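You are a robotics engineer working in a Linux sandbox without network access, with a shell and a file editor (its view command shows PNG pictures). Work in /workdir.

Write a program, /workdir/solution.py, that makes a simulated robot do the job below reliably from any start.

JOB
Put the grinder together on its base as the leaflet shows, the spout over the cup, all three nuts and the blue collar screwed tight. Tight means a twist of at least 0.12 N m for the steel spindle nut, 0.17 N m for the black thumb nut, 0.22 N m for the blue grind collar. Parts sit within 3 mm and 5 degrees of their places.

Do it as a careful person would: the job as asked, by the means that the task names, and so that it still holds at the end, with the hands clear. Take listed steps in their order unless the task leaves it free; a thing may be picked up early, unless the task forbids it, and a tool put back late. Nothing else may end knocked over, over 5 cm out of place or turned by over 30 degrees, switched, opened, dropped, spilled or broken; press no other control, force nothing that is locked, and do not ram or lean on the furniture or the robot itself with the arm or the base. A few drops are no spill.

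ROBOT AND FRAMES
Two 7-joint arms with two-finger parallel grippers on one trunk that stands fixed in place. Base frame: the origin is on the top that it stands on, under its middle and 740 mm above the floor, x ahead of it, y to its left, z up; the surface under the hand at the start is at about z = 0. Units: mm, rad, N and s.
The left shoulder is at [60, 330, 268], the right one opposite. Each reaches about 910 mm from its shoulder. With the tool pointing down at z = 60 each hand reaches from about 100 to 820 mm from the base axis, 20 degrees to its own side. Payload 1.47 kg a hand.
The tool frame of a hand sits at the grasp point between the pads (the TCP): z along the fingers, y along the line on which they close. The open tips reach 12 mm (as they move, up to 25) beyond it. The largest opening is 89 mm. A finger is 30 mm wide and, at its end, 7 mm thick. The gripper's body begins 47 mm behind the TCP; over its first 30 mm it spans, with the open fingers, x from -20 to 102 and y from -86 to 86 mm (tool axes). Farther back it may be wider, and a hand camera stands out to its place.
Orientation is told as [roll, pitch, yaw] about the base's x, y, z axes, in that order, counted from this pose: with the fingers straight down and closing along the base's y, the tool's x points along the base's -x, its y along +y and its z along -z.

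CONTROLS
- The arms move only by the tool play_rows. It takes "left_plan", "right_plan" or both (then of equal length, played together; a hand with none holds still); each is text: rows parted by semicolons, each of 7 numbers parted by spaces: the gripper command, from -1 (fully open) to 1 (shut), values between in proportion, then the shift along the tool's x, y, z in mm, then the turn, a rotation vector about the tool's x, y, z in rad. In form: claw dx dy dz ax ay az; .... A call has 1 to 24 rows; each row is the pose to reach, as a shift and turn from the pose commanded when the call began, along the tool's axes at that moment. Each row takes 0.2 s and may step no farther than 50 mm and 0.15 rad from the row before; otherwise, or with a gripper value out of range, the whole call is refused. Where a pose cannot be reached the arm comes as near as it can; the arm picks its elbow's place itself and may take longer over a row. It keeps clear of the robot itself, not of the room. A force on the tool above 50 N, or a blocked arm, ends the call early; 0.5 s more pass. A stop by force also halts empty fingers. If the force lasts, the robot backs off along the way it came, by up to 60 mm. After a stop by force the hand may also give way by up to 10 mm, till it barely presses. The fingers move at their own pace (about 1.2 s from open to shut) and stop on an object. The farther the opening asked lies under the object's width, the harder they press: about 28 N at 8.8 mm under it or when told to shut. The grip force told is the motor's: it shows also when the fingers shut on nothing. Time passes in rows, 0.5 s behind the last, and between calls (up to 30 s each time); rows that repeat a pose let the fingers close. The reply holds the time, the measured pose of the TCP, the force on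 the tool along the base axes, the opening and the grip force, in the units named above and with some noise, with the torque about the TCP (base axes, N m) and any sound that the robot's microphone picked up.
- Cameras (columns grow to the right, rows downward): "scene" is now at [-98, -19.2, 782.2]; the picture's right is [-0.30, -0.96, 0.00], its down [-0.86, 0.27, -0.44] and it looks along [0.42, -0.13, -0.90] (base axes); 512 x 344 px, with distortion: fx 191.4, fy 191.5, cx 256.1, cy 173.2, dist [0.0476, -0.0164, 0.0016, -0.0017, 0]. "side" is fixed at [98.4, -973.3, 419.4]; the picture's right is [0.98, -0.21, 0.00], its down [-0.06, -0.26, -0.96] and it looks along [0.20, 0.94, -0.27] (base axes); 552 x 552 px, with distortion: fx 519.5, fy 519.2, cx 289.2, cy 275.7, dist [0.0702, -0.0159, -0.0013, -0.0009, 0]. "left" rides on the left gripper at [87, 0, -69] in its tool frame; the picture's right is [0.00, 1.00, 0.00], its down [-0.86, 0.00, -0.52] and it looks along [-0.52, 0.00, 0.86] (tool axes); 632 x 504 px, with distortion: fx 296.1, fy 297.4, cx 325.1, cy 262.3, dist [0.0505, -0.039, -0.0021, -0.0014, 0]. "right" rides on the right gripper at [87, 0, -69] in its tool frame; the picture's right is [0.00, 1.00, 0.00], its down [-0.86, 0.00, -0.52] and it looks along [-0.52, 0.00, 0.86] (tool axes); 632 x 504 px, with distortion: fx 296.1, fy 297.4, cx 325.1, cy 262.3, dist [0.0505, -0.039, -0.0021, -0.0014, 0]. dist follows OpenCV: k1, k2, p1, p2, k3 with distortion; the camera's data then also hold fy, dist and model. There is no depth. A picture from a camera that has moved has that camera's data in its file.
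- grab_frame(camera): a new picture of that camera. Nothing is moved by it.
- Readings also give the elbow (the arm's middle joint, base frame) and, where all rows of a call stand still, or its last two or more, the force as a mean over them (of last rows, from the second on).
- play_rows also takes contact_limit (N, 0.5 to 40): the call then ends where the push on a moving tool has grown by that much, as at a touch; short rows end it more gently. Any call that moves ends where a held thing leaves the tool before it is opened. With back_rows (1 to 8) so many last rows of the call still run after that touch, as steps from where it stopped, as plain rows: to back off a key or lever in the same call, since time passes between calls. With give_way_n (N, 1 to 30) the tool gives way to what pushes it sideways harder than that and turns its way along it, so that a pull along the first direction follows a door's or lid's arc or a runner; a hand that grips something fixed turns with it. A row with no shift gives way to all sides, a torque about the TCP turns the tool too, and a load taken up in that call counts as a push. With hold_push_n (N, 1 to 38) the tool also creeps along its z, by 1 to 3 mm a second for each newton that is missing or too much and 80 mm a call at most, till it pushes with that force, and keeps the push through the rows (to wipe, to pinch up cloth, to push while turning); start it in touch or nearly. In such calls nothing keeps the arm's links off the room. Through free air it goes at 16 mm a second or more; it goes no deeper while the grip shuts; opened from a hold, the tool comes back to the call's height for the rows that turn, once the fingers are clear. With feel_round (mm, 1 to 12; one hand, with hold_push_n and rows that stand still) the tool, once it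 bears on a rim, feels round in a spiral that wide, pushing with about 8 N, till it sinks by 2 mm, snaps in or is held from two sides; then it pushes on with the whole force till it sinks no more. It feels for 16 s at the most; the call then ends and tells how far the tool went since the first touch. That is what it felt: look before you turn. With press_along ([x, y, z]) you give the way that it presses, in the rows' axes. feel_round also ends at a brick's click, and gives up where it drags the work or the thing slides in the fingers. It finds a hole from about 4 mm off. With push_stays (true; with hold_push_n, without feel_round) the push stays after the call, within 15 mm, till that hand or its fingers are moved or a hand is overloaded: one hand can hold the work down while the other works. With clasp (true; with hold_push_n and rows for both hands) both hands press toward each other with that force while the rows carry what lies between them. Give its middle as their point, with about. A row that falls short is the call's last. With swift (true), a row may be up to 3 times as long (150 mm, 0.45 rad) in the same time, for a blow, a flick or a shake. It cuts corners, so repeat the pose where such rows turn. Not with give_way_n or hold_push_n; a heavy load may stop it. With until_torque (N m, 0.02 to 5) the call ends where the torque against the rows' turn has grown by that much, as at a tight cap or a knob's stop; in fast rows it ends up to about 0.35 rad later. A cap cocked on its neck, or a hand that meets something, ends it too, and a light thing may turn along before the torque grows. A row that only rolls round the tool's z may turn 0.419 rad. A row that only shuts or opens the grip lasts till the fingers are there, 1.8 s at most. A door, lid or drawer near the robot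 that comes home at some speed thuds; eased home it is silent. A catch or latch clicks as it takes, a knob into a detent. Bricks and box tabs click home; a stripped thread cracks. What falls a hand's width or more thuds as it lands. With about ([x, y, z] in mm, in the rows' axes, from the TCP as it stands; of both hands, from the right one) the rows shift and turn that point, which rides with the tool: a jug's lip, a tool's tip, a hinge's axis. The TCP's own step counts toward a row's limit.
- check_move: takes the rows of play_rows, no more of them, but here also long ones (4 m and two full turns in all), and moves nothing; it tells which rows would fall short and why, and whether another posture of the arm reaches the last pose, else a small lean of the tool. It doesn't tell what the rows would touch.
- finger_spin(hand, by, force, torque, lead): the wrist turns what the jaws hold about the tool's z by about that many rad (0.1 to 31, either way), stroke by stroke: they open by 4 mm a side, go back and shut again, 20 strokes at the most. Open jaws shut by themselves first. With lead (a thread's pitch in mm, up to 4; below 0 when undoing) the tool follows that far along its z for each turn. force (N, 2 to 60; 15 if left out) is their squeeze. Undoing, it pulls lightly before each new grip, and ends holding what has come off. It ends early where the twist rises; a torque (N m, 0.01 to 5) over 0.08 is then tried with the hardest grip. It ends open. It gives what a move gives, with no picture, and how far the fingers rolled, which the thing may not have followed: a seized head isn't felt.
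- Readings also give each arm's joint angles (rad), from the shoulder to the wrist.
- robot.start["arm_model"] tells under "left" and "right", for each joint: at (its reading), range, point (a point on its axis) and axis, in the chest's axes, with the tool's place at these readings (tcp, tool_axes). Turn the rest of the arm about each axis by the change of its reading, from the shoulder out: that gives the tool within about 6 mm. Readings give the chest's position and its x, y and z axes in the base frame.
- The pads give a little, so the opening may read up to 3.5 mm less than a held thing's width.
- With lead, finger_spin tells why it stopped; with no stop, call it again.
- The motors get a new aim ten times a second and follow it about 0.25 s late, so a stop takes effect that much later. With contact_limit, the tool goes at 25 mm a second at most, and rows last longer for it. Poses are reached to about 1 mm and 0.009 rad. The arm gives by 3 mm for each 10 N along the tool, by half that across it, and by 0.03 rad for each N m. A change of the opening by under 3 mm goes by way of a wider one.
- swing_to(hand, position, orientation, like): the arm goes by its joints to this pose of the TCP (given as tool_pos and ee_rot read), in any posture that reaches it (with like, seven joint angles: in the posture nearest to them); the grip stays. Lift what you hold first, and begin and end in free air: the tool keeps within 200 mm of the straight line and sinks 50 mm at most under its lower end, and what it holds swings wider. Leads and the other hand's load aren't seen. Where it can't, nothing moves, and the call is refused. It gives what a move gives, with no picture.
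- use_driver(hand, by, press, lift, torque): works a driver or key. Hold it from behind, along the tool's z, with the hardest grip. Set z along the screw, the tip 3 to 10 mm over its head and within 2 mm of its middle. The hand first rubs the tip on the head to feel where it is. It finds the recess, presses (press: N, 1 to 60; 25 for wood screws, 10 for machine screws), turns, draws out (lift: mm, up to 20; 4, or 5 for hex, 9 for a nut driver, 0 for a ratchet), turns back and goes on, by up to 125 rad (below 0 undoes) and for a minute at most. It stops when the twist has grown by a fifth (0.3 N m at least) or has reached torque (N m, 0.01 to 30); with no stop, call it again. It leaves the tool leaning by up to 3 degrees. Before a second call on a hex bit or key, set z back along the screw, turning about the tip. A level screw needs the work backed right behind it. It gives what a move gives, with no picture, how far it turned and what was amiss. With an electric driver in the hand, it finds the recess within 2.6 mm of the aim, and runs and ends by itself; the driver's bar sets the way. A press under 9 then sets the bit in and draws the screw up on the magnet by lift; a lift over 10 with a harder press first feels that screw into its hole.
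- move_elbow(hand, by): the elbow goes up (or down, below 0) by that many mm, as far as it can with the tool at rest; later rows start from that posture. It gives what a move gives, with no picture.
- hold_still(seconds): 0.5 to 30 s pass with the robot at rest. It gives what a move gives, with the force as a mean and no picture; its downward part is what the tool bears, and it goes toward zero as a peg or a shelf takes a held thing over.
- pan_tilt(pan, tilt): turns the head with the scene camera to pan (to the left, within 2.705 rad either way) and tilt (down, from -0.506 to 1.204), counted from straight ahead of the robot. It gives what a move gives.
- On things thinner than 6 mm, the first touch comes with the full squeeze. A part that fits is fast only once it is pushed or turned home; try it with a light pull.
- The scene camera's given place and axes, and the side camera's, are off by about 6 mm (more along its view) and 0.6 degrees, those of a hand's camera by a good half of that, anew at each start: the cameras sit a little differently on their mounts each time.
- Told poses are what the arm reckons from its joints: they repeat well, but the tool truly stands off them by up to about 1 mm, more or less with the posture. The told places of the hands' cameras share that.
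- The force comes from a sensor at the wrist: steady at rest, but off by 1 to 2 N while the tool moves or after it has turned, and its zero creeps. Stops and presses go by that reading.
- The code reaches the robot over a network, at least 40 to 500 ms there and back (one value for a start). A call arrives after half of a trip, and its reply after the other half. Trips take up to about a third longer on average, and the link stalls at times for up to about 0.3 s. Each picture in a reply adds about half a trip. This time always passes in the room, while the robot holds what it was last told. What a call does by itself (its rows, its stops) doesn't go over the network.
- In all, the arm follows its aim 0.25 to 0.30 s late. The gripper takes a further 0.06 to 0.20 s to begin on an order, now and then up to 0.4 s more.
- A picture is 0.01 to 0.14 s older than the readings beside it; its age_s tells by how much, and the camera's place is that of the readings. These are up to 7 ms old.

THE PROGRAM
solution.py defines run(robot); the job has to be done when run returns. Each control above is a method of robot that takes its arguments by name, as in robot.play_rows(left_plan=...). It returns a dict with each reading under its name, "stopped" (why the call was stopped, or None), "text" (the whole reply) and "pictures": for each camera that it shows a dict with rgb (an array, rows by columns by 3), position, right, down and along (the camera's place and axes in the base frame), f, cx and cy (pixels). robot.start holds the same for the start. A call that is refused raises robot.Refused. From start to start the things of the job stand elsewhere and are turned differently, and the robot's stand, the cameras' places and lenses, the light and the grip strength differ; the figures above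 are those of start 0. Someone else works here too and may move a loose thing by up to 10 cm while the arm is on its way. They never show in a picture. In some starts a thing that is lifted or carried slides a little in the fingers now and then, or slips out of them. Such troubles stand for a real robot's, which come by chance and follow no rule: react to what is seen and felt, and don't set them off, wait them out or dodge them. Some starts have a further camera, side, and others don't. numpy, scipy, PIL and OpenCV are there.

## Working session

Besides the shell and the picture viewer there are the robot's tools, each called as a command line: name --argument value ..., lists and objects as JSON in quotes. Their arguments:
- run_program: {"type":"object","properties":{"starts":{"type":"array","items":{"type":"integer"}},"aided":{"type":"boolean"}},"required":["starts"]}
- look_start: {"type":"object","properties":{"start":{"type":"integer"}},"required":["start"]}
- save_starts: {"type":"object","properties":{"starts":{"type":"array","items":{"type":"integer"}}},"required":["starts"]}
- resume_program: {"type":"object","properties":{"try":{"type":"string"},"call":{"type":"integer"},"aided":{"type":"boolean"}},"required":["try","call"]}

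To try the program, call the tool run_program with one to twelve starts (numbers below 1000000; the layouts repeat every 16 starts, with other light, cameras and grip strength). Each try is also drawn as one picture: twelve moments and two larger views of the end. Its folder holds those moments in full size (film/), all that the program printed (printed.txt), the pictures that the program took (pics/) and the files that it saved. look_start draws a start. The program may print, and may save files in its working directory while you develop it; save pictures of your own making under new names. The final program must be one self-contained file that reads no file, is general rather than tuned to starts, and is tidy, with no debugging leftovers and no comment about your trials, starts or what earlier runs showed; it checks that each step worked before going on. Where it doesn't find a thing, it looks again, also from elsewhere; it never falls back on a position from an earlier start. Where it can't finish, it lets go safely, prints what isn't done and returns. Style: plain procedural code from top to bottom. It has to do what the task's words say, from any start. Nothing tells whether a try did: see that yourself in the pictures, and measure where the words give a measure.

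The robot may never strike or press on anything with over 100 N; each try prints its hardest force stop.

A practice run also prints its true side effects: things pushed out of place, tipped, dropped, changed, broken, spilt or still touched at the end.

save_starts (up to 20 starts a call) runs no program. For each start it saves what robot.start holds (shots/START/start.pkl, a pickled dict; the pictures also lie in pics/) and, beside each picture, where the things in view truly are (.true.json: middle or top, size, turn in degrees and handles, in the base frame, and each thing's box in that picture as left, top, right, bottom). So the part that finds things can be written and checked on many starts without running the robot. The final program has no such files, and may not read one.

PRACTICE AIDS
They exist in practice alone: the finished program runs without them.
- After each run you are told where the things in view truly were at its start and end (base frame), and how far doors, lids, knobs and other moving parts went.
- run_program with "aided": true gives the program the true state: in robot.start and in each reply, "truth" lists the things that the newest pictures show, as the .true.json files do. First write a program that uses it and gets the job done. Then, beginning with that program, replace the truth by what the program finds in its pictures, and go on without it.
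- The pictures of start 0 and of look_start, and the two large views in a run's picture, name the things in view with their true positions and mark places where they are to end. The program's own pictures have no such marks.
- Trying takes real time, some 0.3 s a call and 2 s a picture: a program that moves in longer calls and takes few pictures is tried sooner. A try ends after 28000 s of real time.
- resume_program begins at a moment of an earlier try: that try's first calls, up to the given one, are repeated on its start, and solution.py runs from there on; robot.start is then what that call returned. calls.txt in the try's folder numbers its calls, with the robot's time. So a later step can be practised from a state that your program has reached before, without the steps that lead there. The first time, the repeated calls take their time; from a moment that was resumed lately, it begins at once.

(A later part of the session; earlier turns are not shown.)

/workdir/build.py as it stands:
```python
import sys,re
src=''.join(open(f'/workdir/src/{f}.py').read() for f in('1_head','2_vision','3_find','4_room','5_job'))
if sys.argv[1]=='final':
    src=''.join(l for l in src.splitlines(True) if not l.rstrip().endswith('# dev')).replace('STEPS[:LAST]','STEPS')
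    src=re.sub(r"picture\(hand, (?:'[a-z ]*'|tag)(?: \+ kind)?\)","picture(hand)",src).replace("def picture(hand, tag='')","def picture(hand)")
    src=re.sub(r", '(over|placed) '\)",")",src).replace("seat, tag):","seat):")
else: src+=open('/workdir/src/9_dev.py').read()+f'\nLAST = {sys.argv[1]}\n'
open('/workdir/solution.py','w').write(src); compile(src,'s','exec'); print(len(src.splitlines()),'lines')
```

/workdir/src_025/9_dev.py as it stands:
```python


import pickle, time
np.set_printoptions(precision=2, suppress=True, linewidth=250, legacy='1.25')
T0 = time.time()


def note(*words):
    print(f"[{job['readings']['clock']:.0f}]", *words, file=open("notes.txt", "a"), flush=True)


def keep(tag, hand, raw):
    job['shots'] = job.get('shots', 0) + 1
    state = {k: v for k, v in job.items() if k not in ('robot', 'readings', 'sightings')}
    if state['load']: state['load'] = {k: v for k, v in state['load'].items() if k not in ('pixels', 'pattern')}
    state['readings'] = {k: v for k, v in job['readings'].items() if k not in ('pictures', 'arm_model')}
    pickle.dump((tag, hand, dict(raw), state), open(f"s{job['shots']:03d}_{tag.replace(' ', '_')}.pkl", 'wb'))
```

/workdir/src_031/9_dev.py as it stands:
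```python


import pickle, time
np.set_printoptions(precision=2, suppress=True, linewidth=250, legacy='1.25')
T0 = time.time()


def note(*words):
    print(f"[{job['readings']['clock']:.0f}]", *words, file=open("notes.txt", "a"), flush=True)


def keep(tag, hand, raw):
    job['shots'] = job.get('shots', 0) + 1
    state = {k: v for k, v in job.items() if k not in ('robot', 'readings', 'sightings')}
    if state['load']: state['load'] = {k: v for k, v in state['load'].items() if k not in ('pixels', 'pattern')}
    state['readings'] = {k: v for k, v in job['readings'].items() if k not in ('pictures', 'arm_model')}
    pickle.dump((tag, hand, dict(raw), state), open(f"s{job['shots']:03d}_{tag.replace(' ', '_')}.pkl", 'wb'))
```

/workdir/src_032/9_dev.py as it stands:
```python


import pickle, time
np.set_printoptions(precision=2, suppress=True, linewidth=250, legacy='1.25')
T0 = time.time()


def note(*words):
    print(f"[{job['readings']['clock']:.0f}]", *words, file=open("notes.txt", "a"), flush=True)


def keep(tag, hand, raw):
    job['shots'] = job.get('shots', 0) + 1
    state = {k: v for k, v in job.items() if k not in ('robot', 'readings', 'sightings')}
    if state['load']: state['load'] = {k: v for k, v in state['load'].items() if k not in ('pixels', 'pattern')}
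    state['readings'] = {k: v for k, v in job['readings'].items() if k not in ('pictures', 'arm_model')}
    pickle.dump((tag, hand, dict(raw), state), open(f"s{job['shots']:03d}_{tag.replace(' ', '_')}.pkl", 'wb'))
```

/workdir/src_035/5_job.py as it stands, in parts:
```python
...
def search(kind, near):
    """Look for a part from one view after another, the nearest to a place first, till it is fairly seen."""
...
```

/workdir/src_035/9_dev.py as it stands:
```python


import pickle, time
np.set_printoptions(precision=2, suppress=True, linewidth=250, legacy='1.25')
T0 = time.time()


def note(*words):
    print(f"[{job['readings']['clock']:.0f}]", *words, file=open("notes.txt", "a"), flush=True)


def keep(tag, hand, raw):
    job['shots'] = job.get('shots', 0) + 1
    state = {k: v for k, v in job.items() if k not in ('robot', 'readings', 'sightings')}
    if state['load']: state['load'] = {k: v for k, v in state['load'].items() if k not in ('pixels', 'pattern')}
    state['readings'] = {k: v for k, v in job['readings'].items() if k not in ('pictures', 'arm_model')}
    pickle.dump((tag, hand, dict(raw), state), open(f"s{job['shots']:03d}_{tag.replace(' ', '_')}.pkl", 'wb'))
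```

run_program --starts '[82,83,84,85,86,87,88,89,90,91,92,93]'

```text
start 82: the program ran to its end; ended at 1251 s after 471 calls; force stops 0; side effects: none; picture: runs/035_start82/film.png
truly, at the start (base frame, mm): copper grounds cup middle [470.0, 535.0, 29.0], turned 163.0 degrees; brass bush middle [114.0, 140.0, 4.0], turned 144.0 degrees; white sweeper wheel middle [21.0, 135.0, 5.0], turned 99.0 degrees; cone burr middle [332.0, -84.0, 9.0], turned 59.0 degrees; green feed worm middle [375.0, 29.0, 6.0], turned 157.0 degrees; burr housing middle [729.0, 158.0, 28.0], turned -41.0 degrees; grey ring burr middle [359.0, 455.0, 19.0], turned 80.0 degrees; red throat seal middle [289.0, 345.0, 8.0], turned 114.0 degrees; clear bean hopper middle [175.0, -95.0, 34.0], turned -163.0 degrees; yellow finger guard middle [567.0, 502.0, 13.0], turned -87.0 degrees; black hopper lid middle [143.0, 204.0, 13.0], turned 128.0 degrees; steel spindle nut middle [289.0, -21.0, 7.0], turned -3.0 degrees; black thumb nut middle [546.0, 375.0, 8.0], turned 130.0 degrees; black thumb nut middle [473.0, 386.0, 8.0], turned -122.0 degrees; blue grind collar middle [499.0, 92.0, 16.0], turned -58.0 degrees; grinder base middle [364.0, 202.0, 72.0], turned -135.0 degrees
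truly, at the end (base frame, mm): copper grounds cup middle [329.0, 236.0, 38.0], turned -54.0 degrees; brass bush middle [389.0, 176.0, 88.0], turned -164.0 degrees; white sweeper wheel middle [389.0, 176.0, 97.0], turned 180.0 degrees; cone burr middle [389.0, 177.0, 111.0], turned 7.0 degrees; burr housing middle [374.0, 193.0, 106.0], turned -135.0 degrees; grey ring burr middle [389.0, 177.0, 123.0], turned 47.0 degrees; red throat seal middle [389.0, 178.0, 160.0], turned 88.0 degrees; clear bean hopper middle [390.0, 178.0, 190.0], turned 147.0 degrees; yellow finger guard middle [391.0, 177.0, 202.0], turned -117.0 degrees; black hopper lid middle [390.0, 177.0, 229.0], turned 138.0 degrees; black thumb nut middle [342.0, 130.0, 93.0], turned 81.0 degrees; black thumb nut middle [436.0, 223.0, 93.0], turned -171.0 degrees; blue grind collar middle [389.0, 178.0, 144.0], turned -107.0 degrees; leaflet middle [546.0, -95.0, 133.0], turned -131.0 degrees; grinder base middle [364.0, 201.0, 72.0], turned -135.0 degrees
the spindle nut bears a twist of 0.21 N m
the thumb nut bears a twist of 0.23 N m
the thumb nut bears a twist of 0.24 N m
the collar bears a twist of 0.34 N m
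the grinder is put together

start 83: the program ran to its end; ended at 1238 s after 482 calls; force stops 0; side effects: none; picture: runs/035_start83/film.png
truly, at the start (base frame, mm): copper grounds cup middle [148.0, 594.0, 29.0], turned -58.0 degrees; brass bush middle [71.0, 226.0, 4.0], turned -111.0 degrees; white sweeper wheel middle [259.0, -243.0, 5.0], turned 29.0 degrees; cone burr middle [418.0, 334.0, 9.0], turned -68.0 degrees; green feed worm middle [290.0, -129.0, 6.0], turned 171.0 degrees; burr housing middle [450.0, 455.0, 28.0], turned -94.0 degrees; grey ring burr middle [134.0, 166.0, 19.0], turned 167.0 degrees; red throat seal middle [184.0, 315.0, 8.0], turned -78.0 degrees; clear bean hopper middle [97.0, 58.0, 34.0], turned 29.0 degrees; yellow finger guard middle [251.0, 418.0, 13.0], turned -80.0 degrees; black hopper lid middle [209.0, 15.0, 13.0], turned 118.0 degrees; steel spindle nut middle [333.0, 63.0, 7.0], turned -119.0 degrees; black thumb nut middle [169.0, 99.0, 8.0], turned -74.0 degrees; black thumb nut middle [296.0, 355.0, 8.0], turned -51.0 degrees; blue grind collar middle [101.0, -36.0, 16.0], turned -173.0 degrees; grinder base middle [315.0, 200.0, 72.0], turned -90.0 degrees
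truly, at the end (base frame, mm): copper grounds cup middle [266.0, 199.0, 38.0], turned 85.0 degrees; brass bush middle [350.0, 200.0, 88.0], turned -119.0 degrees; white sweeper wheel middle [350.0, 200.0, 97.0], turned 16.0 degrees; cone burr middle [350.0, 200.0, 111.0], turned -78.0 degrees; green feed worm middle [350.0, 200.0, 126.0], turned 153.0 degrees; burr housing middle [329.0, 200.0, 106.0], turned -90.0 degrees; grey ring burr middle [350.0, 200.0, 123.0], turned -172.0 degrees; red throat seal middle [350.0, 200.0, 160.0], turned -81.0 degrees; clear bean hopper middle [350.0, 199.0, 190.0], turned 54.0 degrees; yellow finger guard middle [350.0, 200.0, 202.0], turned -82.0 degrees; black hopper lid middle [351.0, 199.0, 229.0], turned 148.0 degrees; steel spindle nut middle [350.0, 200.0, 139.0], turned -49.0 degrees; black thumb nut middle [350.0, 134.0, 93.0], turned -75.0 degrees; black thumb nut middle [349.0, 266.0, 93.0], turned -60.0 degrees; blue grind collar middle [350.0, 200.0, 144.0], turned 66.0 degrees; grinder base middle [315.0, 200.0, 72.0], turned -90.0 degrees
the spindle nut bears a twist of 0.23 N m
the thumb nut bears a twist of 0.26 N m
the thumb nut bears a twist of 0.21 N m
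the collar bears a twist of 0.29 N m
the grinder is put together

start 84: the program ran to its end; ended at 1190 s after 443 calls; force stops 0; side effects: none; picture: runs/035_start84/film.png
truly, at the start (base frame, mm): copper grounds cup middle [112.0, -20.0, 29.0], turned -94.0 degrees; brass bush middle [127.0, -200.0, 4.0], turned -108.0 degrees; white sweeper wheel middle [366.0, -487.0, 5.0], turned 32.0 degrees; cone burr middle [192.0, -304.0, 9.0], turned 60.0 degrees; green feed worm middle [652.0, -193.0, 6.0], turned -132.0 degrees; burr housing middle [305.0, 51.0, 28.0], turned -38.0 degrees; grey ring burr middle [410.0, -43.0, 19.0], turned -91.0 degrees; red throat seal middle [74.0, 116.0, 8.0], turned 155.0 degrees; clear bean hopper middle [498.0, -115.0, 34.0], turned 43.0 degrees; yellow finger guard middle [209.0, -115.0, 13.0], turned -65.0 degrees; black hopper lid middle [461.0, -428.0, 13.0], turned 177.0 degrees; steel spindle nut middle [412.0, -322.0, 7.0], turned 21.0 degrees; black thumb nut middle [142.0, 49.0, 8.0], turned 53.0 degrees; black thumb nut middle [183.0, -192.0, 8.0], turned 106.0 degrees; blue grind collar middle [268.0, -379.0, 16.0], turned 165.0 degrees; grinder base middle [364.0, -201.0, 72.0], turned -45.0 degrees
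truly, at the end (base frame, mm): copper grounds cup middle [330.0, -235.0, 38.0], turned 84.0 degrees; brass bush middle [388.0, -177.0, 88.0], turned -105.0 degrees; white sweeper wheel middle [389.0, -176.0, 97.0], turned 69.0 degrees; cone burr middle [389.0, -177.0, 111.0], turned 71.0 degrees; green feed worm middle [389.0, -176.0, 126.0], turned -44.0 degrees; burr housing middle [374.0, -192.0, 106.0], turned -45.0 degrees; grey ring burr middle [389.0, -177.0, 123.0], turned -86.0 degrees; red throat seal middle [390.0, -177.0, 160.0], turned -143.0 degrees; clear bean hopper middle [389.0, -176.0, 190.0], turned 50.0 degrees; yellow finger guard middle [389.0, -176.0, 202.0], turned -76.0 degrees; black hopper lid middle [389.0, -176.0, 229.0], turned -160.0 degrees; steel spindle nut middle [389.0, -177.0, 139.0], turned 112.0 degrees; black thumb nut middle [435.0, -223.0, 93.0], turned 92.0 degrees; black thumb nut middle [342.0, -130.0, 93.0], turned 90.0 degrees; blue grind collar middle [389.0, -177.0, 144.0], turned -179.0 degrees
the spindle nut bears a twist of 0.19 N m
the thumb nut bears a twist of 0.22 N m
the thumb nut bears a twist of 0.25 N m
the collar bears a twist of 0.29 N m
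the grinder is put together

start 85: the program ran to its end; ended at 1318 s after 491 calls; force stops 0; side effects: none; picture: runs/035_start85/film.png
truly, at the start (base frame, mm): copper grounds cup middle [464.0, 36.0, 29.0], turned 105.0 degrees; brass bush middle [341.0, -429.0, 4.0], turned -45.0 degrees; white sweeper wheel middle [177.0, -308.0, 5.0], turned 169.0 degrees; cone burr middle [300.0, -373.0, 9.0], turned -68.0 degrees; green feed worm middle [120.0, -135.0, 6.0], turned 172.0 degrees; burr housing middle [504.0, 217.0, 28.0], turned 142.0 degrees; grey ring burr middle [146.0, -45.0, 19.0], turned 155.0 degrees; red throat seal middle [246.0, 57.0, 8.0], turned -180.0 degrees; clear bean hopper middle [481.0, -74.0, 34.0], turned -60.0 degrees; yellow finger guard middle [115.0, 179.0, 13.0], turned -43.0 degrees; black hopper lid middle [397.0, -531.0, 13.0], turned 57.0 degrees; steel spindle nut middle [465.0, -267.0, 7.0], turned 108.0 degrees; black thumb nut middle [230.0, 336.0, 8.0], turned -145.0 degrees; black thumb nut middle [259.0, 277.0, 8.0], turned 6.0 degrees; blue grind collar middle [392.0, -291.0, 16.0], turned -95.0 degrees; grinder base middle [315.0, -100.0, 72.0], turned -90.0 degrees
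truly, at the end (base frame, mm): copper grounds cup middle [266.0, -99.0, 38.0], turned -59.0 degrees; brass bush middle [350.0, -100.0, 88.0], turned -39.0 degrees; white sweeper wheel middle [350.0, -99.0, 97.0], turned 136.0 degrees; cone burr middle [350.0, -100.0, 111.0], turned -58.0 degrees; green feed worm middle [350.0, -100.0, 126.0], turned -74.0 degrees; burr housing middle [330.0, -100.0, 106.0], turned -90.0 degrees; grey ring burr middle [351.0, -100.0, 123.0], turned 115.0 degrees; red throat seal middle [350.0, -100.0, 160.0], turned -166.0 degrees; clear bean hopper middle [351.0, -100.0, 190.0], turned -79.0 degrees; yellow finger guard middle [351.0, -100.0, 202.0], turned 26.0 degrees; black hopper lid middle [351.0, -99.0, 229.0], turned 77.0 degrees; steel spindle nut middle [350.0, -100.0, 139.0], turned 99.0 degrees; black thumb nut middle [350.0, -166.0, 93.0], turned -169.0 degrees; black thumb nut middle [350.0, -34.0, 93.0], turned -15.0 degrees; blue grind collar middle [351.0, -100.0, 144.0], turned -109.0 degrees
the spindle nut bears a twist of 0.21 N m
the thumb nut bears a twist of 0.28 N m
the thumb nut bears a twist of 0.25 N m
the collar bears a twist of 0.27 N m
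the grinder is put together

start 86: the program ran to its end; ended at 1430 s after 493 calls; force stops 0; side effects: none; picture: runs/035_start86/film.png
truly, at the start (base frame, mm): copper grounds cup middle [177.0, -45.0, 29.0], turned -162.0 degrees; brass bush middle [218.0, -325.0, 4.0], turned 172.0 degrees; white sweeper wheel middle [206.0, -408.0, 5.0], turned 67.0 degrees; cone burr middle [331.0, -323.0, 9.0], turned 143.0 degrees; green feed worm middle [157.0, -292.0, 6.0], turned 124.0 degrees; burr housing middle [439.0, 168.0, 28.0], turned 116.0 degrees; grey ring burr middle [183.0, 284.0, 19.0], turned -97.0 degrees; red throat seal middle [169.0, 156.0, 8.0], turned -131.0 degrees; clear bean hopper middle [309.0, -420.0, 34.0], turned -140.0 degrees; yellow finger guard middle [286.0, 147.0, 13.0], turned 113.0 degrees; black hopper lid middle [474.0, -127.0, 13.0], turned 113.0 degrees; steel spindle nut middle [538.0, -423.0, 7.0], turned 80.0 degrees; black thumb nut middle [206.0, 28.0, 8.0], turned 152.0 degrees; black thumb nut middle [473.0, 18.0, 8.0], turned 75.0 degrees; blue grind collar middle [464.0, -277.0, 16.0], turned 164.0 degrees; grinder base middle [315.0, -100.0, 72.0], turned -90.0 degrees
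truly, at the end (base frame, mm): copper grounds cup middle [266.0, -99.0, 38.0], turned -16.0 degrees; brass bush middle [350.0, -100.0, 88.0], turned 166.0 degrees; white sweeper wheel middle [350.0, -100.0, 97.0], turned 105.0 degrees; cone burr middle [350.0, -100.0, 111.0], turned 118.0 degrees; green feed worm middle [350.0, -100.0, 126.0], turned 45.0 degrees; burr housing middle [329.0, -100.0, 106.0], turned -90.0 degrees; grey ring burr middle [349.0, -99.0, 123.0], turned -103.0 degrees; red throat seal middle [349.0, -99.0, 160.0], turned -126.0 degrees; clear bean hopper middle [349.0, -99.0, 190.0], turned -133.0 degrees; yellow finger guard middle [348.0, -99.0, 202.0], turned 128.0 degrees; black hopper lid middle [350.0, -99.0, 229.0], turned 86.0 degrees; steel spindle nut middle [350.0, -100.0, 139.0], turned 130.0 degrees; black thumb nut middle [350.0, -166.0, 93.0], turned 119.0 degrees; black thumb nut middle [350.0, -34.0, 93.0], turned 75.0 degrees; blue grind collar middle [350.0, -100.0, 144.0], turned 144.0 degrees
the spindle nut bears a twist of 0.15 N m
the thumb nut bears a twist of 0.22 N m
the thumb nut bears a twist of 0.26 N m
the collar bears a twist of 0.52 N m
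the grinder is put together

start 87: the program ran to its end; ended at 1317 s after 468 calls; force stops 0; side effects: none; picture: runs/035_start87/film.png
truly, at the start (base frame, mm): copper grounds cup middle [241.0, -303.0, 29.0], turned -82.0 degrees; brass bush middle [229.0, 19.0, 4.0], turned -6.0 degrees; white sweeper wheel middle [533.0, -450.0, 5.0], turned 124.0 degrees; cone burr middle [360.0, -269.0, 9.0], turned 178.0 degrees; green feed worm middle [297.0, 60.0, 6.0], turned -69.0 degrees; burr housing middle [450.0, 105.0, 28.0], turned 84.0 degrees; grey ring burr middle [235.0, 146.0, 19.0], turned 179.0 degrees; red throat seal middle [467.0, -79.0, 8.0], turned 157.0 degrees; clear bean hopper middle [337.0, -400.0, 34.0], turned 3.0 degrees; yellow finger guard middle [337.0, 172.0, 13.0], turned -34.0 degrees; black hopper lid middle [160.0, -435.0, 13.0], turned 169.0 degrees; steel spindle nut middle [534.0, -267.0, 7.0], turned -169.0 degrees; black thumb nut middle [208.0, 237.0, 8.0], turned -111.0 degrees; black thumb nut middle [127.0, -94.0, 8.0], turned -168.0 degrees; blue grind collar middle [436.0, -263.0, 16.0], turned -5.0 degrees; grinder base middle [315.0, -100.0, 72.0], turned -90.0 degrees
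truly, at the end (base frame, mm): copper grounds cup middle [266.0, -100.0, 38.0], turned 68.0 degrees; brass bush middle [350.0, -100.0, 88.0], turned -14.0 degrees; white sweeper wheel middle [350.0, -100.0, 97.0], turned -60.0 degrees; cone burr middle [350.0, -100.0, 111.0], turned 166.0 degrees; green feed worm middle [350.0, -100.0, 126.0], turned -55.0 degrees; burr housing middle [329.0, -100.0, 106.0], turned -90.0 degrees; grey ring burr middle [350.0, -100.0, 123.0], turned -159.0 degrees; red throat seal middle [351.0, -100.0, 160.0], turned 137.0 degrees; clear bean hopper middle [351.0, -101.0, 190.0], turned 6.0 degrees; yellow finger guard middle [351.0, -100.0, 202.0], turned -16.0 degrees; black hopper lid middle [352.0, -100.0, 229.0], turned 169.0 degrees; steel spindle nut middle [350.0, -100.0, 139.0], turned 12.0 degrees; black thumb nut middle [350.0, -166.0, 93.0], turned -124.0 degrees; black thumb nut middle [350.0, -34.0, 93.0], turned 127.0 degrees; blue grind collar middle [351.0, -100.0, 144.0], turned -14.0 degrees
the spindle nut bears a twist of 0.26 N m
the thumb nut bears a twist of 0.28 N m
the thumb nut bears a twist of 0.23 N m
the collar bears a twist of 0.42 N m
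the grinder is put together

start 88: the program ran to its end; ended at 1535 s after 593 calls; force stops 0; side effects: none; picture: runs/035_start88/film.png
truly, at the start (base frame, mm): copper grounds cup middle [183.0, 170.0, 29.0], turned 3.0 degrees; brass bush middle [452.0, -83.0, 4.0], turned -176.0 degrees; white sweeper wheel middle [336.0, -272.0, 5.0], turned 86.0 degrees; cone burr middle [271.0, -296.0, 9.0], turned -93.0 degrees; green feed worm middle [378.0, -362.0, 6.0], turned -39.0 degrees; burr housing middle [451.0, 119.0, 28.0], turned 72.0 degrees; grey ring burr middle [299.0, 95.0, 19.0], turned -68.0 degrees; red throat seal middle [348.0, 339.0, 8.0], turned 82.0 degrees; clear bean hopper middle [411.0, -518.0, 34.0], turned 138.0 degrees; yellow finger guard middle [201.0, 79.0, 13.0], turned 107.0 degrees; black hopper lid middle [250.0, -441.0, 13.0], turned 117.0 degrees; steel spindle nut middle [362.0, -422.0, 7.0], turned -169.0 degrees; black thumb nut middle [243.0, 214.0, 8.0], turned 141.0 degrees; black thumb nut middle [299.0, 175.0, 8.0], turned -17.0 degrees; blue grind collar middle [89.0, -141.0, 16.0], turned -54.0 degrees; grinder base middle [315.0, -100.0, 72.0], turned -90.0 degrees
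truly, at the end (base frame, mm): copper grounds cup middle [266.0, -100.0, 38.0], turned 179.0 degrees; brass bush middle [350.0, -100.0, 88.0], turned 164.0 degrees; white sweeper wheel middle [350.0, -100.0, 97.0], turned 172.0 degrees; cone burr middle [350.0, -100.0, 111.0], turned -104.0 degrees; green feed worm middle [351.0, -100.0, 126.0], turned -33.0 degrees; burr housing middle [328.0, -99.0, 106.0], turned -90.0 degrees; grey ring burr middle [349.0, -100.0, 123.0], turned -14.0 degrees; red throat seal middle [350.0, -100.0, 160.0], turned 79.0 degrees; clear bean hopper middle [349.0, -100.0, 190.0], turned 151.0 degrees; yellow finger guard middle [350.0, -100.0, 202.0], turned 134.0 degrees; black hopper lid middle [349.0, -100.0, 229.0], turned 135.0 degrees; steel spindle nut middle [350.0, -100.0, 139.0], turned -163.0 degrees; black thumb nut middle [350.0, -166.0, 93.0], turned 143.0 degrees; black thumb nut middle [350.0, -34.0, 93.0], turned -18.0 degrees; blue grind collar middle [349.0, -99.0, 144.0], turned -132.0 degrees
the spindle nut bears a twist of 0.15 N m
the thumb nut bears a twist of 0.22 N m
the thumb nut bears a twist of 0.21 N m
the collar bears a twist of 0.42 N m
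the grinder is put together

start 89: the program ran to its end; ended at 1265 s after 487 calls; force stops 0; side effects: none; picture: runs/035_start89/film.png
truly, at the start (base frame, mm): copper grounds cup middle [221.0, 344.0, 29.0], turned 93.0 degrees; brass bush middle [280.0, -28.0, 4.0], turned -148.0 degrees; white sweeper wheel middle [378.0, -70.0, 5.0], turned 29.0 degrees; cone burr middle [170.0, -173.0, 9.0], turned -11.0 degrees; green feed worm middle [448.0, -137.0, 6.0], turned 84.0 degrees; burr housing middle [418.0, 390.0, 28.0], turned -94.0 degrees; grey ring burr middle [481.0, 174.0, 19.0], turned 50.0 degrees; red throat seal middle [209.0, 505.0, 8.0], turned -88.0 degrees; clear bean hopper middle [272.0, -114.0, 34.0], turned 116.0 degrees; yellow finger guard middle [380.0, 540.0, 13.0], turned 40.0 degrees; black hopper lid middle [453.0, -211.0, 13.0], turned 3.0 degrees; steel spindle nut middle [248.0, 27.0, 7.0], turned -21.0 degrees; black thumb nut middle [304.0, 359.0, 8.0], turned -53.0 degrees; black thumb nut middle [267.0, 283.0, 8.0], turned -92.0 degrees; blue grind collar middle [485.0, 49.0, 16.0], turned 92.0 degrees; leaflet middle [645.0, 102.0, 133.0], turned -92.0 degrees
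truly, at the end (base frame, mm): copper grounds cup middle [266.0, 150.0, 38.0], turned -80.0 degrees; brass bush middle [349.0, 150.0, 88.0], turned 111.0 degrees; white sweeper wheel middle [350.0, 151.0, 97.0], turned 13.0 degrees; cone burr middle [350.0, 150.0, 111.0], turned -44.0 degrees; green feed worm middle [350.0, 150.0, 126.0], turned 22.0 degrees; burr housing middle [329.0, 150.0, 106.0], turned -90.0 degrees; grey ring burr middle [350.0, 150.0, 123.0], turned 59.0 degrees; red throat seal middle [350.0, 150.0, 160.0], turned -115.0 degrees; clear bean hopper middle [349.0, 149.0, 190.0], turned 94.0 degrees; yellow finger guard middle [349.0, 149.0, 202.0], turned 25.0 degrees; black hopper lid middle [349.0, 149.0, 229.0], turned 10.0 degrees; steel spindle nut middle [350.0, 150.0, 139.0], turned -4.0 degrees; black thumb nut middle [350.0, 84.0, 93.0], turned -81.0 degrees; black thumb nut middle [350.0, 216.0, 93.0], turned -115.0 degrees; blue grind collar middle [350.0, 150.0, 144.0], turned 115.0 degrees
the spindle nut bears a twist of 0.15 N m
the thumb nut bears a twist of 0.23 N m
the thumb nut bears a twist of 0.23 N m
the collar bears a twist of 0.59 N m
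the grinder is put together

start 90: the program ran to its end; ended at 1310 s after 519 calls; force stops 0; side effects: none; picture: runs/035_start90/film.png
truly, at the start (base frame, mm): copper grounds cup middle [195.0, 416.0, 29.0], turned 124.0 degrees; brass bush middle [112.0, 131.0, 4.0], turned -121.0 degrees; white sweeper wheel middle [402.0, -183.0, 5.0], turned 160.0 degrees; cone burr middle [63.0, -164.0, 9.0], turned 114.0 degrees; green feed worm middle [244.0, -242.0, 6.0], turned -78.0 degrees; burr housing middle [433.0, 226.0, 28.0], turned -90.0 degrees; grey ring burr middle [140.0, 49.0, 19.0], turned -5.0 degrees; red throat seal middle [481.0, 383.0, 8.0], turned -71.0 degrees; clear bean hopper middle [450.0, -292.0, 34.0], turned 87.0 degrees; yellow finger guard middle [187.0, 184.0, 13.0], turned 107.0 degrees; black hopper lid middle [309.0, -151.0, 13.0], turned 118.0 degrees; steel spindle nut middle [250.0, -327.0, 7.0], turned 146.0 degrees; black thumb nut middle [316.0, 158.0, 8.0], turned 6.0 degrees; black thumb nut middle [183.0, 335.0, 8.0], turned -97.0 degrees; blue grind collar middle [173.0, -89.0, 16.0], turned -101.0 degrees; grinder base middle [315.0, 0.0, 72.0], turned -90.0 degrees
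truly, at the end (base frame, mm): copper grounds cup middle [267.0, 0.0, 38.0], turned -65.0 degrees; white sweeper wheel middle [350.0, 0.0, 97.0], turned 148.0 degrees; cone burr middle [350.0, 0.0, 111.0], turned 48.0 degrees; green feed worm middle [350.0, 0.0, 126.0], turned 83.0 degrees; burr housing middle [329.0, 0.0, 106.0], turned -90.0 degrees; grey ring burr middle [350.0, 0.0, 123.0], turned 35.0 degrees; red throat seal middle [350.0, 0.0, 160.0], turned -112.0 degrees; clear bean hopper middle [350.0, 1.0, 190.0], turned 81.0 degrees; yellow finger guard middle [350.0, 0.0, 202.0], turned 144.0 degrees; black hopper lid middle [350.0, 0.0, 229.0], turned 163.0 degrees; steel spindle nut middle [350.0, 0.0, 139.0], turned 144.0 degrees; black thumb nut middle [350.0, 66.0, 93.0], turned -55.0 degrees; black thumb nut middle [350.0, -66.0, 93.0], turned -127.0 degrees; blue grind collar middle [350.0, 0.0, 144.0], turned -140.0 degrees
the spindle nut bears a twist of 0.20 N m
the thumb nut bears a twist of 0.28 N m
the thumb nut bears a twist of 0.22 N m
the collar bears a twist of 0.37 N m
the grinder is put together

start 91: the program ran to its end; ended at 1218 s after 467 calls; force stops 0; side effects: none; picture: runs/035_start91/film.png
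truly, at the start (base frame, mm): copper grounds cup middle [426.0, 198.0, 29.0], turned 69.0 degrees; brass bush middle [192.0, -190.0, 4.0], turned -101.0 degrees; white sweeper wheel middle [254.0, -455.0, 5.0], turned 10.0 degrees; cone burr middle [130.0, -132.0, 9.0], turned 147.0 degrees; green feed worm middle [308.0, -391.0, 6.0], turned -65.0 degrees; burr housing middle [419.0, -11.0, 28.0], turned -93.0 degrees; grey ring burr middle [489.0, -228.0, 19.0], turned -171.0 degrees; red throat seal middle [287.0, 115.0, 8.0], turned 102.0 degrees; clear bean hopper middle [166.0, -470.0, 34.0], turned -180.0 degrees; yellow finger guard middle [169.0, 12.0, 13.0], turned -119.0 degrees; black hopper lid middle [339.0, -569.0, 13.0], turned -128.0 degrees; steel spindle nut middle [247.0, -372.0, 7.0], turned -123.0 degrees; black thumb nut middle [157.0, 117.0, 8.0], turned -66.0 degrees; black thumb nut middle [526.0, -38.0, 8.0], turned -61.0 degrees; blue grind collar middle [475.0, -324.0, 16.0], turned -99.0 degrees; grinder base middle [315.0, -200.0, 72.0], turned -90.0 degrees
truly, at the end (base frame, mm): copper grounds cup middle [267.0, -200.0, 38.0], turned -103.0 degrees; brass bush middle [350.0, -200.0, 88.0], turned -112.0 degrees; white sweeper wheel middle [350.0, -200.0, 97.0], turned 31.0 degrees; cone burr middle [350.0, -200.0, 111.0], turned 75.0 degrees; green feed worm middle [350.0, -200.0, 126.0], turned -62.0 degrees; burr housing middle [329.0, -200.0, 106.0], turned -90.0 degrees; grey ring burr middle [351.0, -200.0, 123.0], turned 152.0 degrees; red throat seal middle [350.0, -200.0, 160.0], turned 123.0 degrees; clear bean hopper middle [350.0, -200.0, 190.0], turned -162.0 degrees; yellow finger guard middle [350.0, -201.0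, 202.0], turned -83.0 degrees; black hopper lid middle [350.0, -200.0, 229.0], turned -110.0 degrees; steel spindle nut middle [350.0, -200.0, 139.0], turned -118.0 degrees; black thumb nut middle [350.0, -266.0, 93.0], turned -58.0 degrees; black thumb nut middle [350.0, -134.0, 93.0], turned 99.0 degrees; blue grind collar middle [351.0, -200.0, 144.0], turned -108.0 degrees; grinder base middle [315.0, -200.0, 72.0], turned -90.0 degrees
the spindle nut bears a twist of 0.18 N m
the thumb nut bears a twist of 0.22 N m
the thumb nut bears a twist of 0.27 N m
the collar bears a twist of 0.28 N m
the grinder is put together

start 92: the program ran to its end; ended at 1219 s after 484 calls; force stops 0; side effects: none; picture: runs/035_start92/film.png
truly, at the start (base frame, mm): copper grounds cup middle [257.0, 210.0, 29.0], turned -171.0 degrees; brass bush middle [406.0, -75.0, 4.0], turned 134.0 degrees; white sweeper wheel middle [130.0, 35.0, 5.0], turned -173.0 degrees; cone burr middle [449.0, -15.0, 9.0], turned -178.0 degrees; green feed worm middle [224.0, -193.0, 6.0], turned -159.0 degrees; burr housing middle [383.0, 210.0, 28.0], turned 72.0 degrees; grey ring burr middle [402.0, -191.0, 19.0], turned -36.0 degrees; red throat seal middle [251.0, 331.0, 8.0], turned 118.0 degrees; clear bean hopper middle [337.0, -330.0, 34.0], turned 38.0 degrees; yellow finger guard middle [25.0, 221.0, 13.0], turned -102.0 degrees; black hopper lid middle [184.0, -449.0, 13.0], turned 51.0 degrees; steel spindle nut middle [185.0, -324.0, 7.0], turned -64.0 degrees; black thumb nut middle [408.0, 54.0, 8.0], turned 11.0 degrees; black thumb nut middle [273.0, 135.0, 8.0], turned -78.0 degrees; blue grind collar middle [296.0, -223.0, 16.0], turned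 93.0 degrees; grinder base middle [265.0, -50.0, 72.0], turned -90.0 degrees
truly, at the end (base frame, mm): copper grounds cup middle [217.0, -50.0, 38.0], turned 29.0 degrees; brass bush middle [300.0, -50.0, 88.0], turned 121.0 degrees; white sweeper wheel middle [300.0, -50.0, 97.0], turned -165.0 degrees; cone burr middle [300.0, -50.0, 111.0], turned 134.0 degrees; green feed worm middle [300.0, -50.0, 126.0], turned -164.0 degrees; burr housing middle [279.0, -51.0, 106.0], turned -90.0 degrees; grey ring burr middle [300.0, -51.0, 123.0], turned -45.0 degrees; red throat seal middle [300.0, -51.0, 160.0], turned 118.0 degrees; clear bean hopper middle [300.0, -51.0, 190.0], turned 37.0 degrees; yellow finger guard middle [300.0, -50.0, 202.0], turned -17.0 degrees; black hopper lid middle [301.0, -50.0, 229.0], turned 61.0 degrees; steel spindle nut middle [300.0, -50.0, 139.0], turned -54.0 degrees; black thumb nut middle [300.0, 16.0, 93.0], turned 0.0 degrees; black thumb nut middle [300.0, -116.0, 93.0], turned -81.0 degrees; blue grind collar middle [301.0, -51.0, 144.0], turned 48.0 degrees
the spindle nut bears a twist of 0.19 N m
the thumb nut bears a twist of 0.29 N m
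the thumb nut bears a twist of 0.30 N m
the collar bears a twist of 0.29 N m
the grinder is put together

start 93: the program ran to its end; ended at 1325 s after 460 calls; force stops 0; side effects: none; picture: runs/035_start93/film.png
truly, at the start (base frame, mm): copper grounds cup middle [171.0, -14.0, 29.0], turned -135.0 degrees; brass bush middle [245.0, 18.0, 4.0], turned 140.0 degrees; white sweeper wheel middle [475.0, -134.0, 5.0], turned -7.0 degrees; cone burr middle [309.0, -452.0, 9.0], turned 145.0 degrees; green feed worm middle [464.0, -293.0, 6.0], turned 40.0 degrees; burr housing middle [565.0, 124.0, 28.0], turned -58.0 degrees; grey ring burr middle [71.0, 176.0, 19.0], turned -48.0 degrees; red throat seal middle [116.0, -104.0, 8.0], turned 150.0 degrees; clear bean hopper middle [145.0, -437.0, 34.0], turned 2.0 degrees; yellow finger guard middle [280.0, 289.0, 13.0], turned 18.0 degrees; black hopper lid middle [384.0, -260.0, 13.0], turned -131.0 degrees; steel spindle nut middle [489.0, -392.0, 7.0], turned 150.0 degrees; black thumb nut middle [235.0, 190.0, 8.0], turned -117.0 degrees; black thumb nut middle [376.0, 93.0, 8.0], turned 161.0 degrees; blue grind collar middle [451.0, -500.0, 16.0], turned -99.0 degrees; grinder base middle [315.0, -100.0, 72.0], turned -90.0 degrees
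truly, at the end (base frame, mm): copper grounds cup middle [266.0, -99.0, 38.0], turned 101.0 degrees; brass bush middle [350.0, -100.0, 88.0], turned 131.0 degrees; white sweeper wheel middle [350.0, -100.0, 97.0], turned -43.0 degrees; cone burr middle [350.0, -100.0, 111.0], turned 159.0 degrees; green feed worm middle [350.0, -100.0, 126.0], turned 35.0 degrees; burr housing middle [329.0, -100.0, 106.0], turned -90.0 degrees; grey ring burr middle [350.0, -100.0, 123.0], turned 27.0 degrees; red throat seal middle [351.0, -101.0, 160.0], turned 108.0 degrees; clear bean hopper middle [350.0, -101.0, 190.0], turned 8.0 degrees; yellow finger guard middle [350.0, -102.0, 202.0], turned 28.0 degrees; black hopper lid middle [351.0, -100.0, 229.0], turned -132.0 degrees; steel spindle nut middle [350.0, -100.0, 139.0], turned -146.0 degrees; black thumb nut middle [350.0, -166.0, 93.0], turned -127.0 degrees; black thumb nut middle [350.0, -34.0, 93.0], turned 149.0 degrees; blue grind collar middle [350.0, -100.0, 144.0], turned -102.0 degrees
the spindle nut bears a twist of 0.17 N m
the thumb nut bears a twist of 0.31 N m
the thumb nut bears a twist of 0.25 N m
the collar bears a twist of 0.40 N m
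the grinder is put together
```

```bash
cd /workdir; for d in runs/035_start*; do echo "$d lost:[$(grep LOST $d/notes.txt | awk '{printf "%s %s; ",$3,$1}')] slid:$(grep -c SLID $d/notes.txt) regain:$(grep -c regain $d/notes.txt) feel:$(grep -c 'insert 2' $d/notes.txt) ins1:$(grep -c 'insert 1' $d/notes.txt) gap:$(grep -c '  gap' $d/notes.txt) miss:$(grep -c 'travel miss' $d/notes.txt) sound:$(grep -c SOUND $d/notes.txt) setdown:$(grep -c 'set down' $d/notes.txt) minplaced:$(grep placed $d/notes.txt | awk '{print $NF}' | sort -n | head -2 | tr '\n' ' ')"; done; grep -h SOUND runs/035_start*/notes.txt | cut -c1-150 | head -20; grep -A14 "STEP worm" runs/035_start82/notes.txt | grep "insert\|placed" | cut -c1-120; grep -A22 "STEP spindle" runs/035_start82/notes.txt | grep "insert\|placed\|spin" | cut -c1-120
```

```text
runs/035_start82 lost:[] slid:0 regain:0 feel:5 ins1:7 gap:0 miss:2 sound:0 setdown:3 minplaced:0.33 0.46 
runs/035_start83 lost:[] slid:0 regain:0 feel:3 ins1:4 gap:0 miss:0 sound:0 setdown:4 minplaced:0.29 0.31 
runs/035_start84 lost:[] slid:0 regain:0 feel:1 ins1:3 gap:0 miss:0 sound:0 setdown:3 minplaced:0.42 0.5 
runs/035_start85 lost:[] slid:0 regain:0 feel:1 ins1:2 gap:0 miss:0 sound:0 setdown:5 minplaced:0.4 0.53 
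runs/035_start86 lost:[] slid:0 regain:0 feel:2 ins1:2 gap:1 miss:0 sound:0 setdown:4 minplaced:0.4 0.51 
runs/035_start87 lost:[] slid:0 regain:0 feel:0 ins1:1 gap:0 miss:0 sound:0 setdown:3 minplaced:0.3 0.4 
runs/035_start88 lost:[sweeper [197]; cone [288]; ring [1008]; ring [1185]; ] slid:0 regain:0 feel:2 ins1:4 gap:0 miss:0 sound:0 setdown:4 minplaced:0.41 0.49 
runs/035_start89 lost:[guard [1120]; lid [1195]; ] slid:0 regain:0 feel:1 ins1:3 gap:0 miss:0 sound:0 setdown:2 minplaced:0.46 0.52 
runs/035_start90 lost:[] slid:0 regain:0 feel:1 ins1:2 gap:0 miss:0 sound:0 setdown:7 minplaced:0.34 0.49 
runs/035_start91 lost:[] slid:0 regain:0 feel:0 ins1:1 gap:0 miss:0 sound:0 setdown:4 minplaced:0.38 0.47 
runs/035_start92 lost:[] slid:0 regain:0 feel:2 ins1:3 gap:0 miss:0 sound:0 setdown:4 minplaced:0.46 0.52 
runs/035_start93 lost:[cup [127]; ] slid:0 regain:0 feel:0 ins1:0 gap:0 miss:0 sound:0 setdown:2 minplaced:0.37 0.39 
[357]   insert 0 [-0.07 -0.14  9.25] [-0.4 -0.5  0.3]
[358]   insert 1 [ 0.03 -0.33 -0.1 ] [-0.6 -0.4  2.5]
[361] STEP spindle nut
[368]   close [288.49 -21.83] [(0.65, 'spindle nut', [0.3, 0.3], 0, 0), (0.26, 'spindle nut', [37.9, -72.5], 0, 0), (0.2
[368]   grip spindle nut right r 384 roll -0.8 tilt 0.0 room 46
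[384]   insert 0 [ 0.02 -0.27  0.05] [0.6 0.4 0.4]
[445]   spin 16.755 6 foot [ 0.   -0.27 -2.5 ] left 23.142871104223676 0.003 [ 1.06  0.51 -0.09  1.53  0.04  1.1   2.81]
[508]   spin 16.755 6 foot [-0.03 -0.36 -5.7 ] left 6.387871104223677 0.011 [ 1.08  0.52 -0.1   1.53  0.04  1.1   2.85]
[536]   stop finger_spin the twist at the wrist rose to the torque asked for
[536]   spin 3.299 3 foot [-0.69  0.45 -5.8 ] left 3.088871104223678 -0.0020000000000000005 [ 0.93  0.51  0.09  1.55 -0.
[544]   placed [ 0.18 -0.24] 0.59
```

View /workdir/runs/035_start88/film.png

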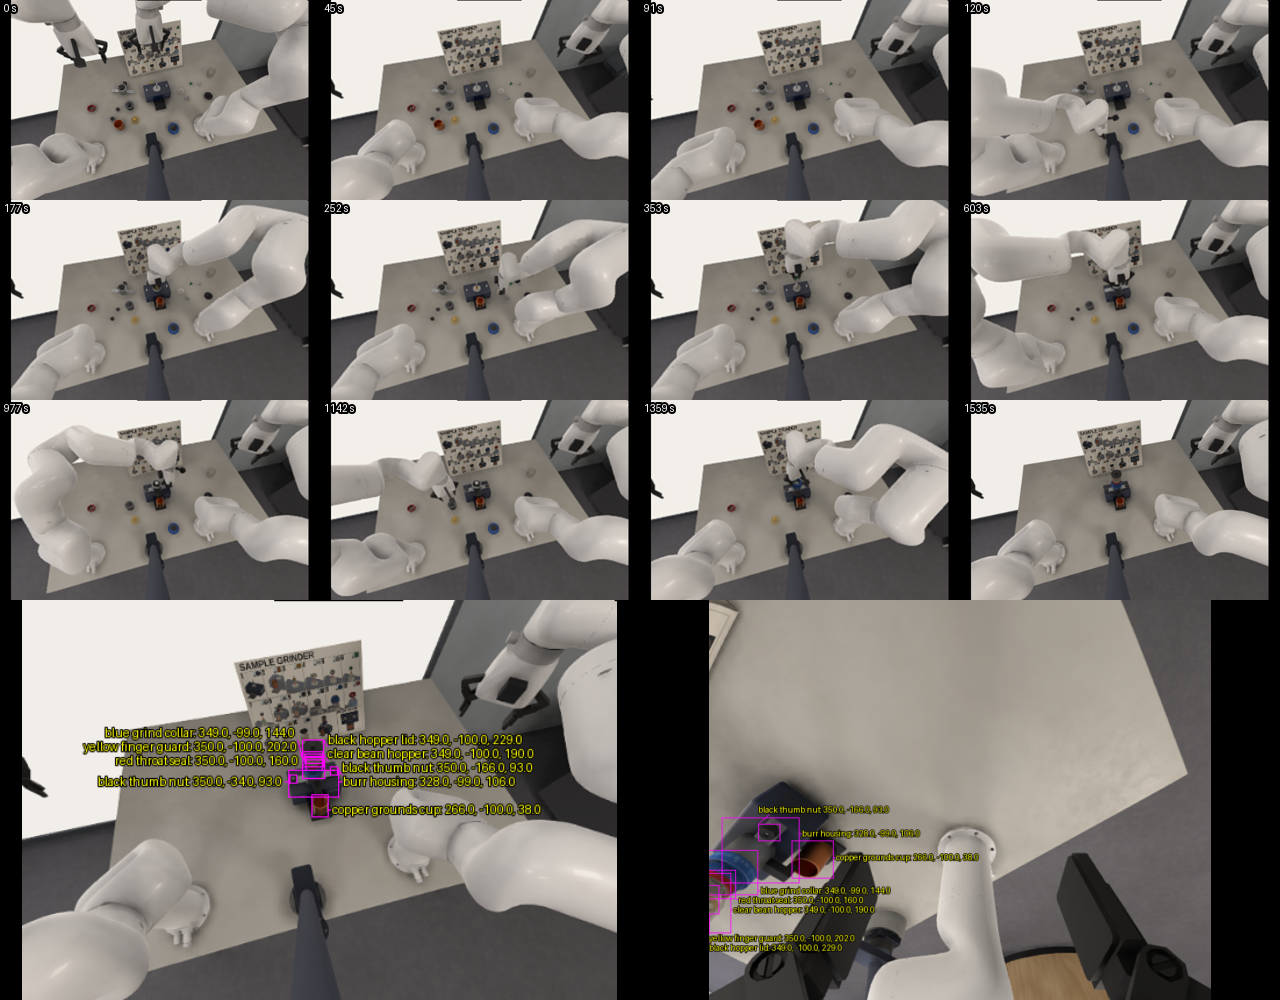

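```bash
cd /workdir && cp solution.py sol_035_dev.py && python3 build.py final && awk 'length>120' solution.py | wc -l && grep -n "note(\|keep(\|# dev\|open(\|pickle\|LAST\|tag\|truth\|NAME" solution.py; python3 -m pyflakes solution.py 2>&1 | head; python3 - <<'E'
import ast,re
src=open('/workdir/solution.py').read(); t=ast.parse(src)
names=[n.name for n in t.body if isinstance(n,ast.FunctionDef)]+[x.id for n in t.body if isinstance(n,ast.Assign) for x in n.targets if isinstance(x,ast.Name)]
print('unused',[n for n in names if len(re.findall(r'\b'+n+r'\b',src))<2], 'dups',{n for n in names if names.count(n)>1}, len(names))
for f in ast.walk(t):
    if isinstance(f,ast.FunctionDef):
        st={n.id for n in ast.walk(f) if isinstance(n,ast.Name) and isinstance(n.ctx,ast.Store)}|{a.arg for a in f.args.args}
        ld={n.id for n in ast.walk(f) if isinstance(n,ast.Name) and isinstance(n.ctx,ast.Load)}
        if st-ld-{'_'}: print(f.name,'unused',st-ld-{'_'})
        if st&set(names): print(f.name,'shadows',st&set(names))
print(sorted(((f.end_lineno-f.lineno+1,f.name) for f in t.body if isinstance(f,ast.FunctionDef)),reverse=True)[:6])
E
diff <(grep -v '# dev$' sol_035_dev.py | head -n -18) solution.py | grep '^[<>]' | cut -c1-150
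```

```text
1701 lines
0
python3.13: No module named pyflakes
unused [] dups set() 193
nearest_edges shadows {'best'}
sight_base shadows {'best'}
insert unused {'kind'}
[(37, 'grasp'), (34, 'fit'), (29, 'grips_for'), (28, 'sight_fallen'), (27, 'approach'), (23, 'sight_base')]
< def picture(hand, tag=''):
> def picture(hand):
<         pic = picture(hand, 'findbase')
>         pic = picture(hand)
<         pics.append(picture(hand, 'cal'))
>         pics.append(picture(hand))
<     pic = picture(hand, 'survey')
>     pic = picture(hand)
<     return picture(hand, 'close ' + kind)
>     return picture(hand)
<     seen, quality = fit_part([picture(hand, 'low ' + kind)], kind, pose, slack, (6, 4, 2, 2))
>     seen, quality = fit_part([picture(hand)], kind, pose, slack, (6, 4, 2, 2))
<     pic = picture(hand, 'shut ' + kind)
>     pic = picture(hand)
< def look_at_base(hand, kind, seat, tag):
> def look_at_base(hand, kind, seat):
<         pic = picture(hand, tag + kind)
>         pic = picture(hand)
<     if not (holding() and follow_slide(picture(hand, 'above ' + kind))):
>     if not (holding() and follow_slide(picture(hand))):
<             follow_slide(picture(hand, 'caught ' + kind))
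>             follow_slide(picture(hand))
<         pic = look_at_base(hand, kind, (0, 0), 'over ')
>         pic = look_at_base(hand, kind, (0, 0))
<     offset, quality = fitted_offset(look_at_base(hand, kind, seat, 'placed '), kind, seat, rest)
>     offset, quality = fitted_offset(look_at_base(hand, kind, seat), kind, seat, rest)
<         for step in STEPS[:LAST]:
>         for step in STEPS:
< 
```

```bash
cd /workdir && python3 - <<'E'
import glob,re,collections,numpy as np
Q=collections.defaultdict(list); I=collections.defaultdict(lambda:[0,0,0,0]); S=collections.defaultdict(list); L=collections.defaultdict(list)
for d in glob.glob('runs/025_*')+glob.glob('runs/03[125]_*'):
    k=None
    for l in open(d+'/notes.txt'):
        m=re.search(r'STEP (.*)',l)
        if m: k=m[1]
        m=re.search(r'placed \[\s*(\S+)\s+(\S+)\s*\] (\S+)',l)
        if m: Q[k].append((float(m[3]),np.hypot(float(m[1]),float(m[2]))))
        m=re.search(r'insert (\d)',l)
        if m: I[k][int(m[1])]+=1
        m=re.search(r'slid (\S+) (\S+) next (\S+)',l)
        if m: S[k].append(float(m[2]))
        m=re.search(r'  low .* (\S+)$',l.strip('\n'))
        if m: L[k].append(float(m[1]))
for k,v in Q.items():
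    v=np.array(v); print(k.ljust(12),len(v),'q',np.sort(v[:,0])[:3],'off',np.sort(v[:,1])[-2:].round(1),'ins',I[k],'like',np.sort(S[k])[:3],'low',np.sort(L[k])[:3])
E
```

```text
cup          48 q [0.69 0.73 0.73] off [1.1 1.5] ins [48, 6, 1, 0] like [0.43 0.45 0.49] low [0.13 0.14 0.2 ]
bush         48 q [0.54 0.57 0.59] off [1.  1.1] ins [48, 16, 9, 0] like [0.34 0.34 0.35] low [0.21 0.22 0.25]
sweeper      48 q [0.52 0.54 0.56] off [0.8 0.9] ins [48, 14, 10, 0] like [0.23 0.24 0.24] low [0.15 0.2  0.48]
cone         47 q [0.45 0.47 0.47] off [0.7 0.9] ins [47, 7, 0, 0] like [0.33 0.35 0.36] low [0.23 0.27 0.38]
worm         47 q [0.46 0.47 0.47] off [1.2 1.3] ins [47, 11, 5, 0] like [0.43 0.43 0.43] low [0.19 0.29 0.38]
spindle nut  46 q [0.44 0.49 0.51] off [0.6 0.6] ins [46, 4, 3, 0] like [0.37 0.4  0.41] low [0.17 0.4  0.4 ]
housing      46 q [0.47 0.48 0.49] off [1.2 1.3] ins [49, 10, 6, 3] like [0.04 0.04 0.05] low [0.2  0.34 0.4 ]
thumb nut    92 q [0.52 0.57 0.57] off [0.7 0.7] ins [92, 21, 11, 0] like [0.43 0.46 0.5 ] low [0.19 0.39 0.44]
ring         45 q [0.38 0.39 0.43] off [1.4 1.8] ins [45, 2, 2, 0] like [0.42 0.43 0.46] low [0.46 0.47 0.49]
collar       45 q [0.53 0.56 0.57] off [1.2 1.3] ins [45, 0, 0, 0] like [0.43 0.44 0.44] low [0.35 0.39 0.4 ]
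seal         45 q [0.33 0.66 0.69] off [1.8 1.9] ins [45, 9, 5, 0] like [0.17 0.2  0.24] low [0.14 0.51 0.56]
hopper       44 q [0.22 0.25 0.27] off [1.1 1.1] ins [44, 13, 4, 0] like [0.12 0.14 0.16] low [0.35 0.36 0.36]
guard        44 q [0.71 0.71 0.73] off [1.9 2.1] ins [44, 0, 0, 0] like [0.53 0.54 0.54] low [0.47 0.47 0.47]
lid          44 q [0.31 0.31 0.4 ] off [1.8 1.9] ins [44, 0, 0, 0] like [0.4  0.41 0.42] low [0.36 0.38 0.43]
```

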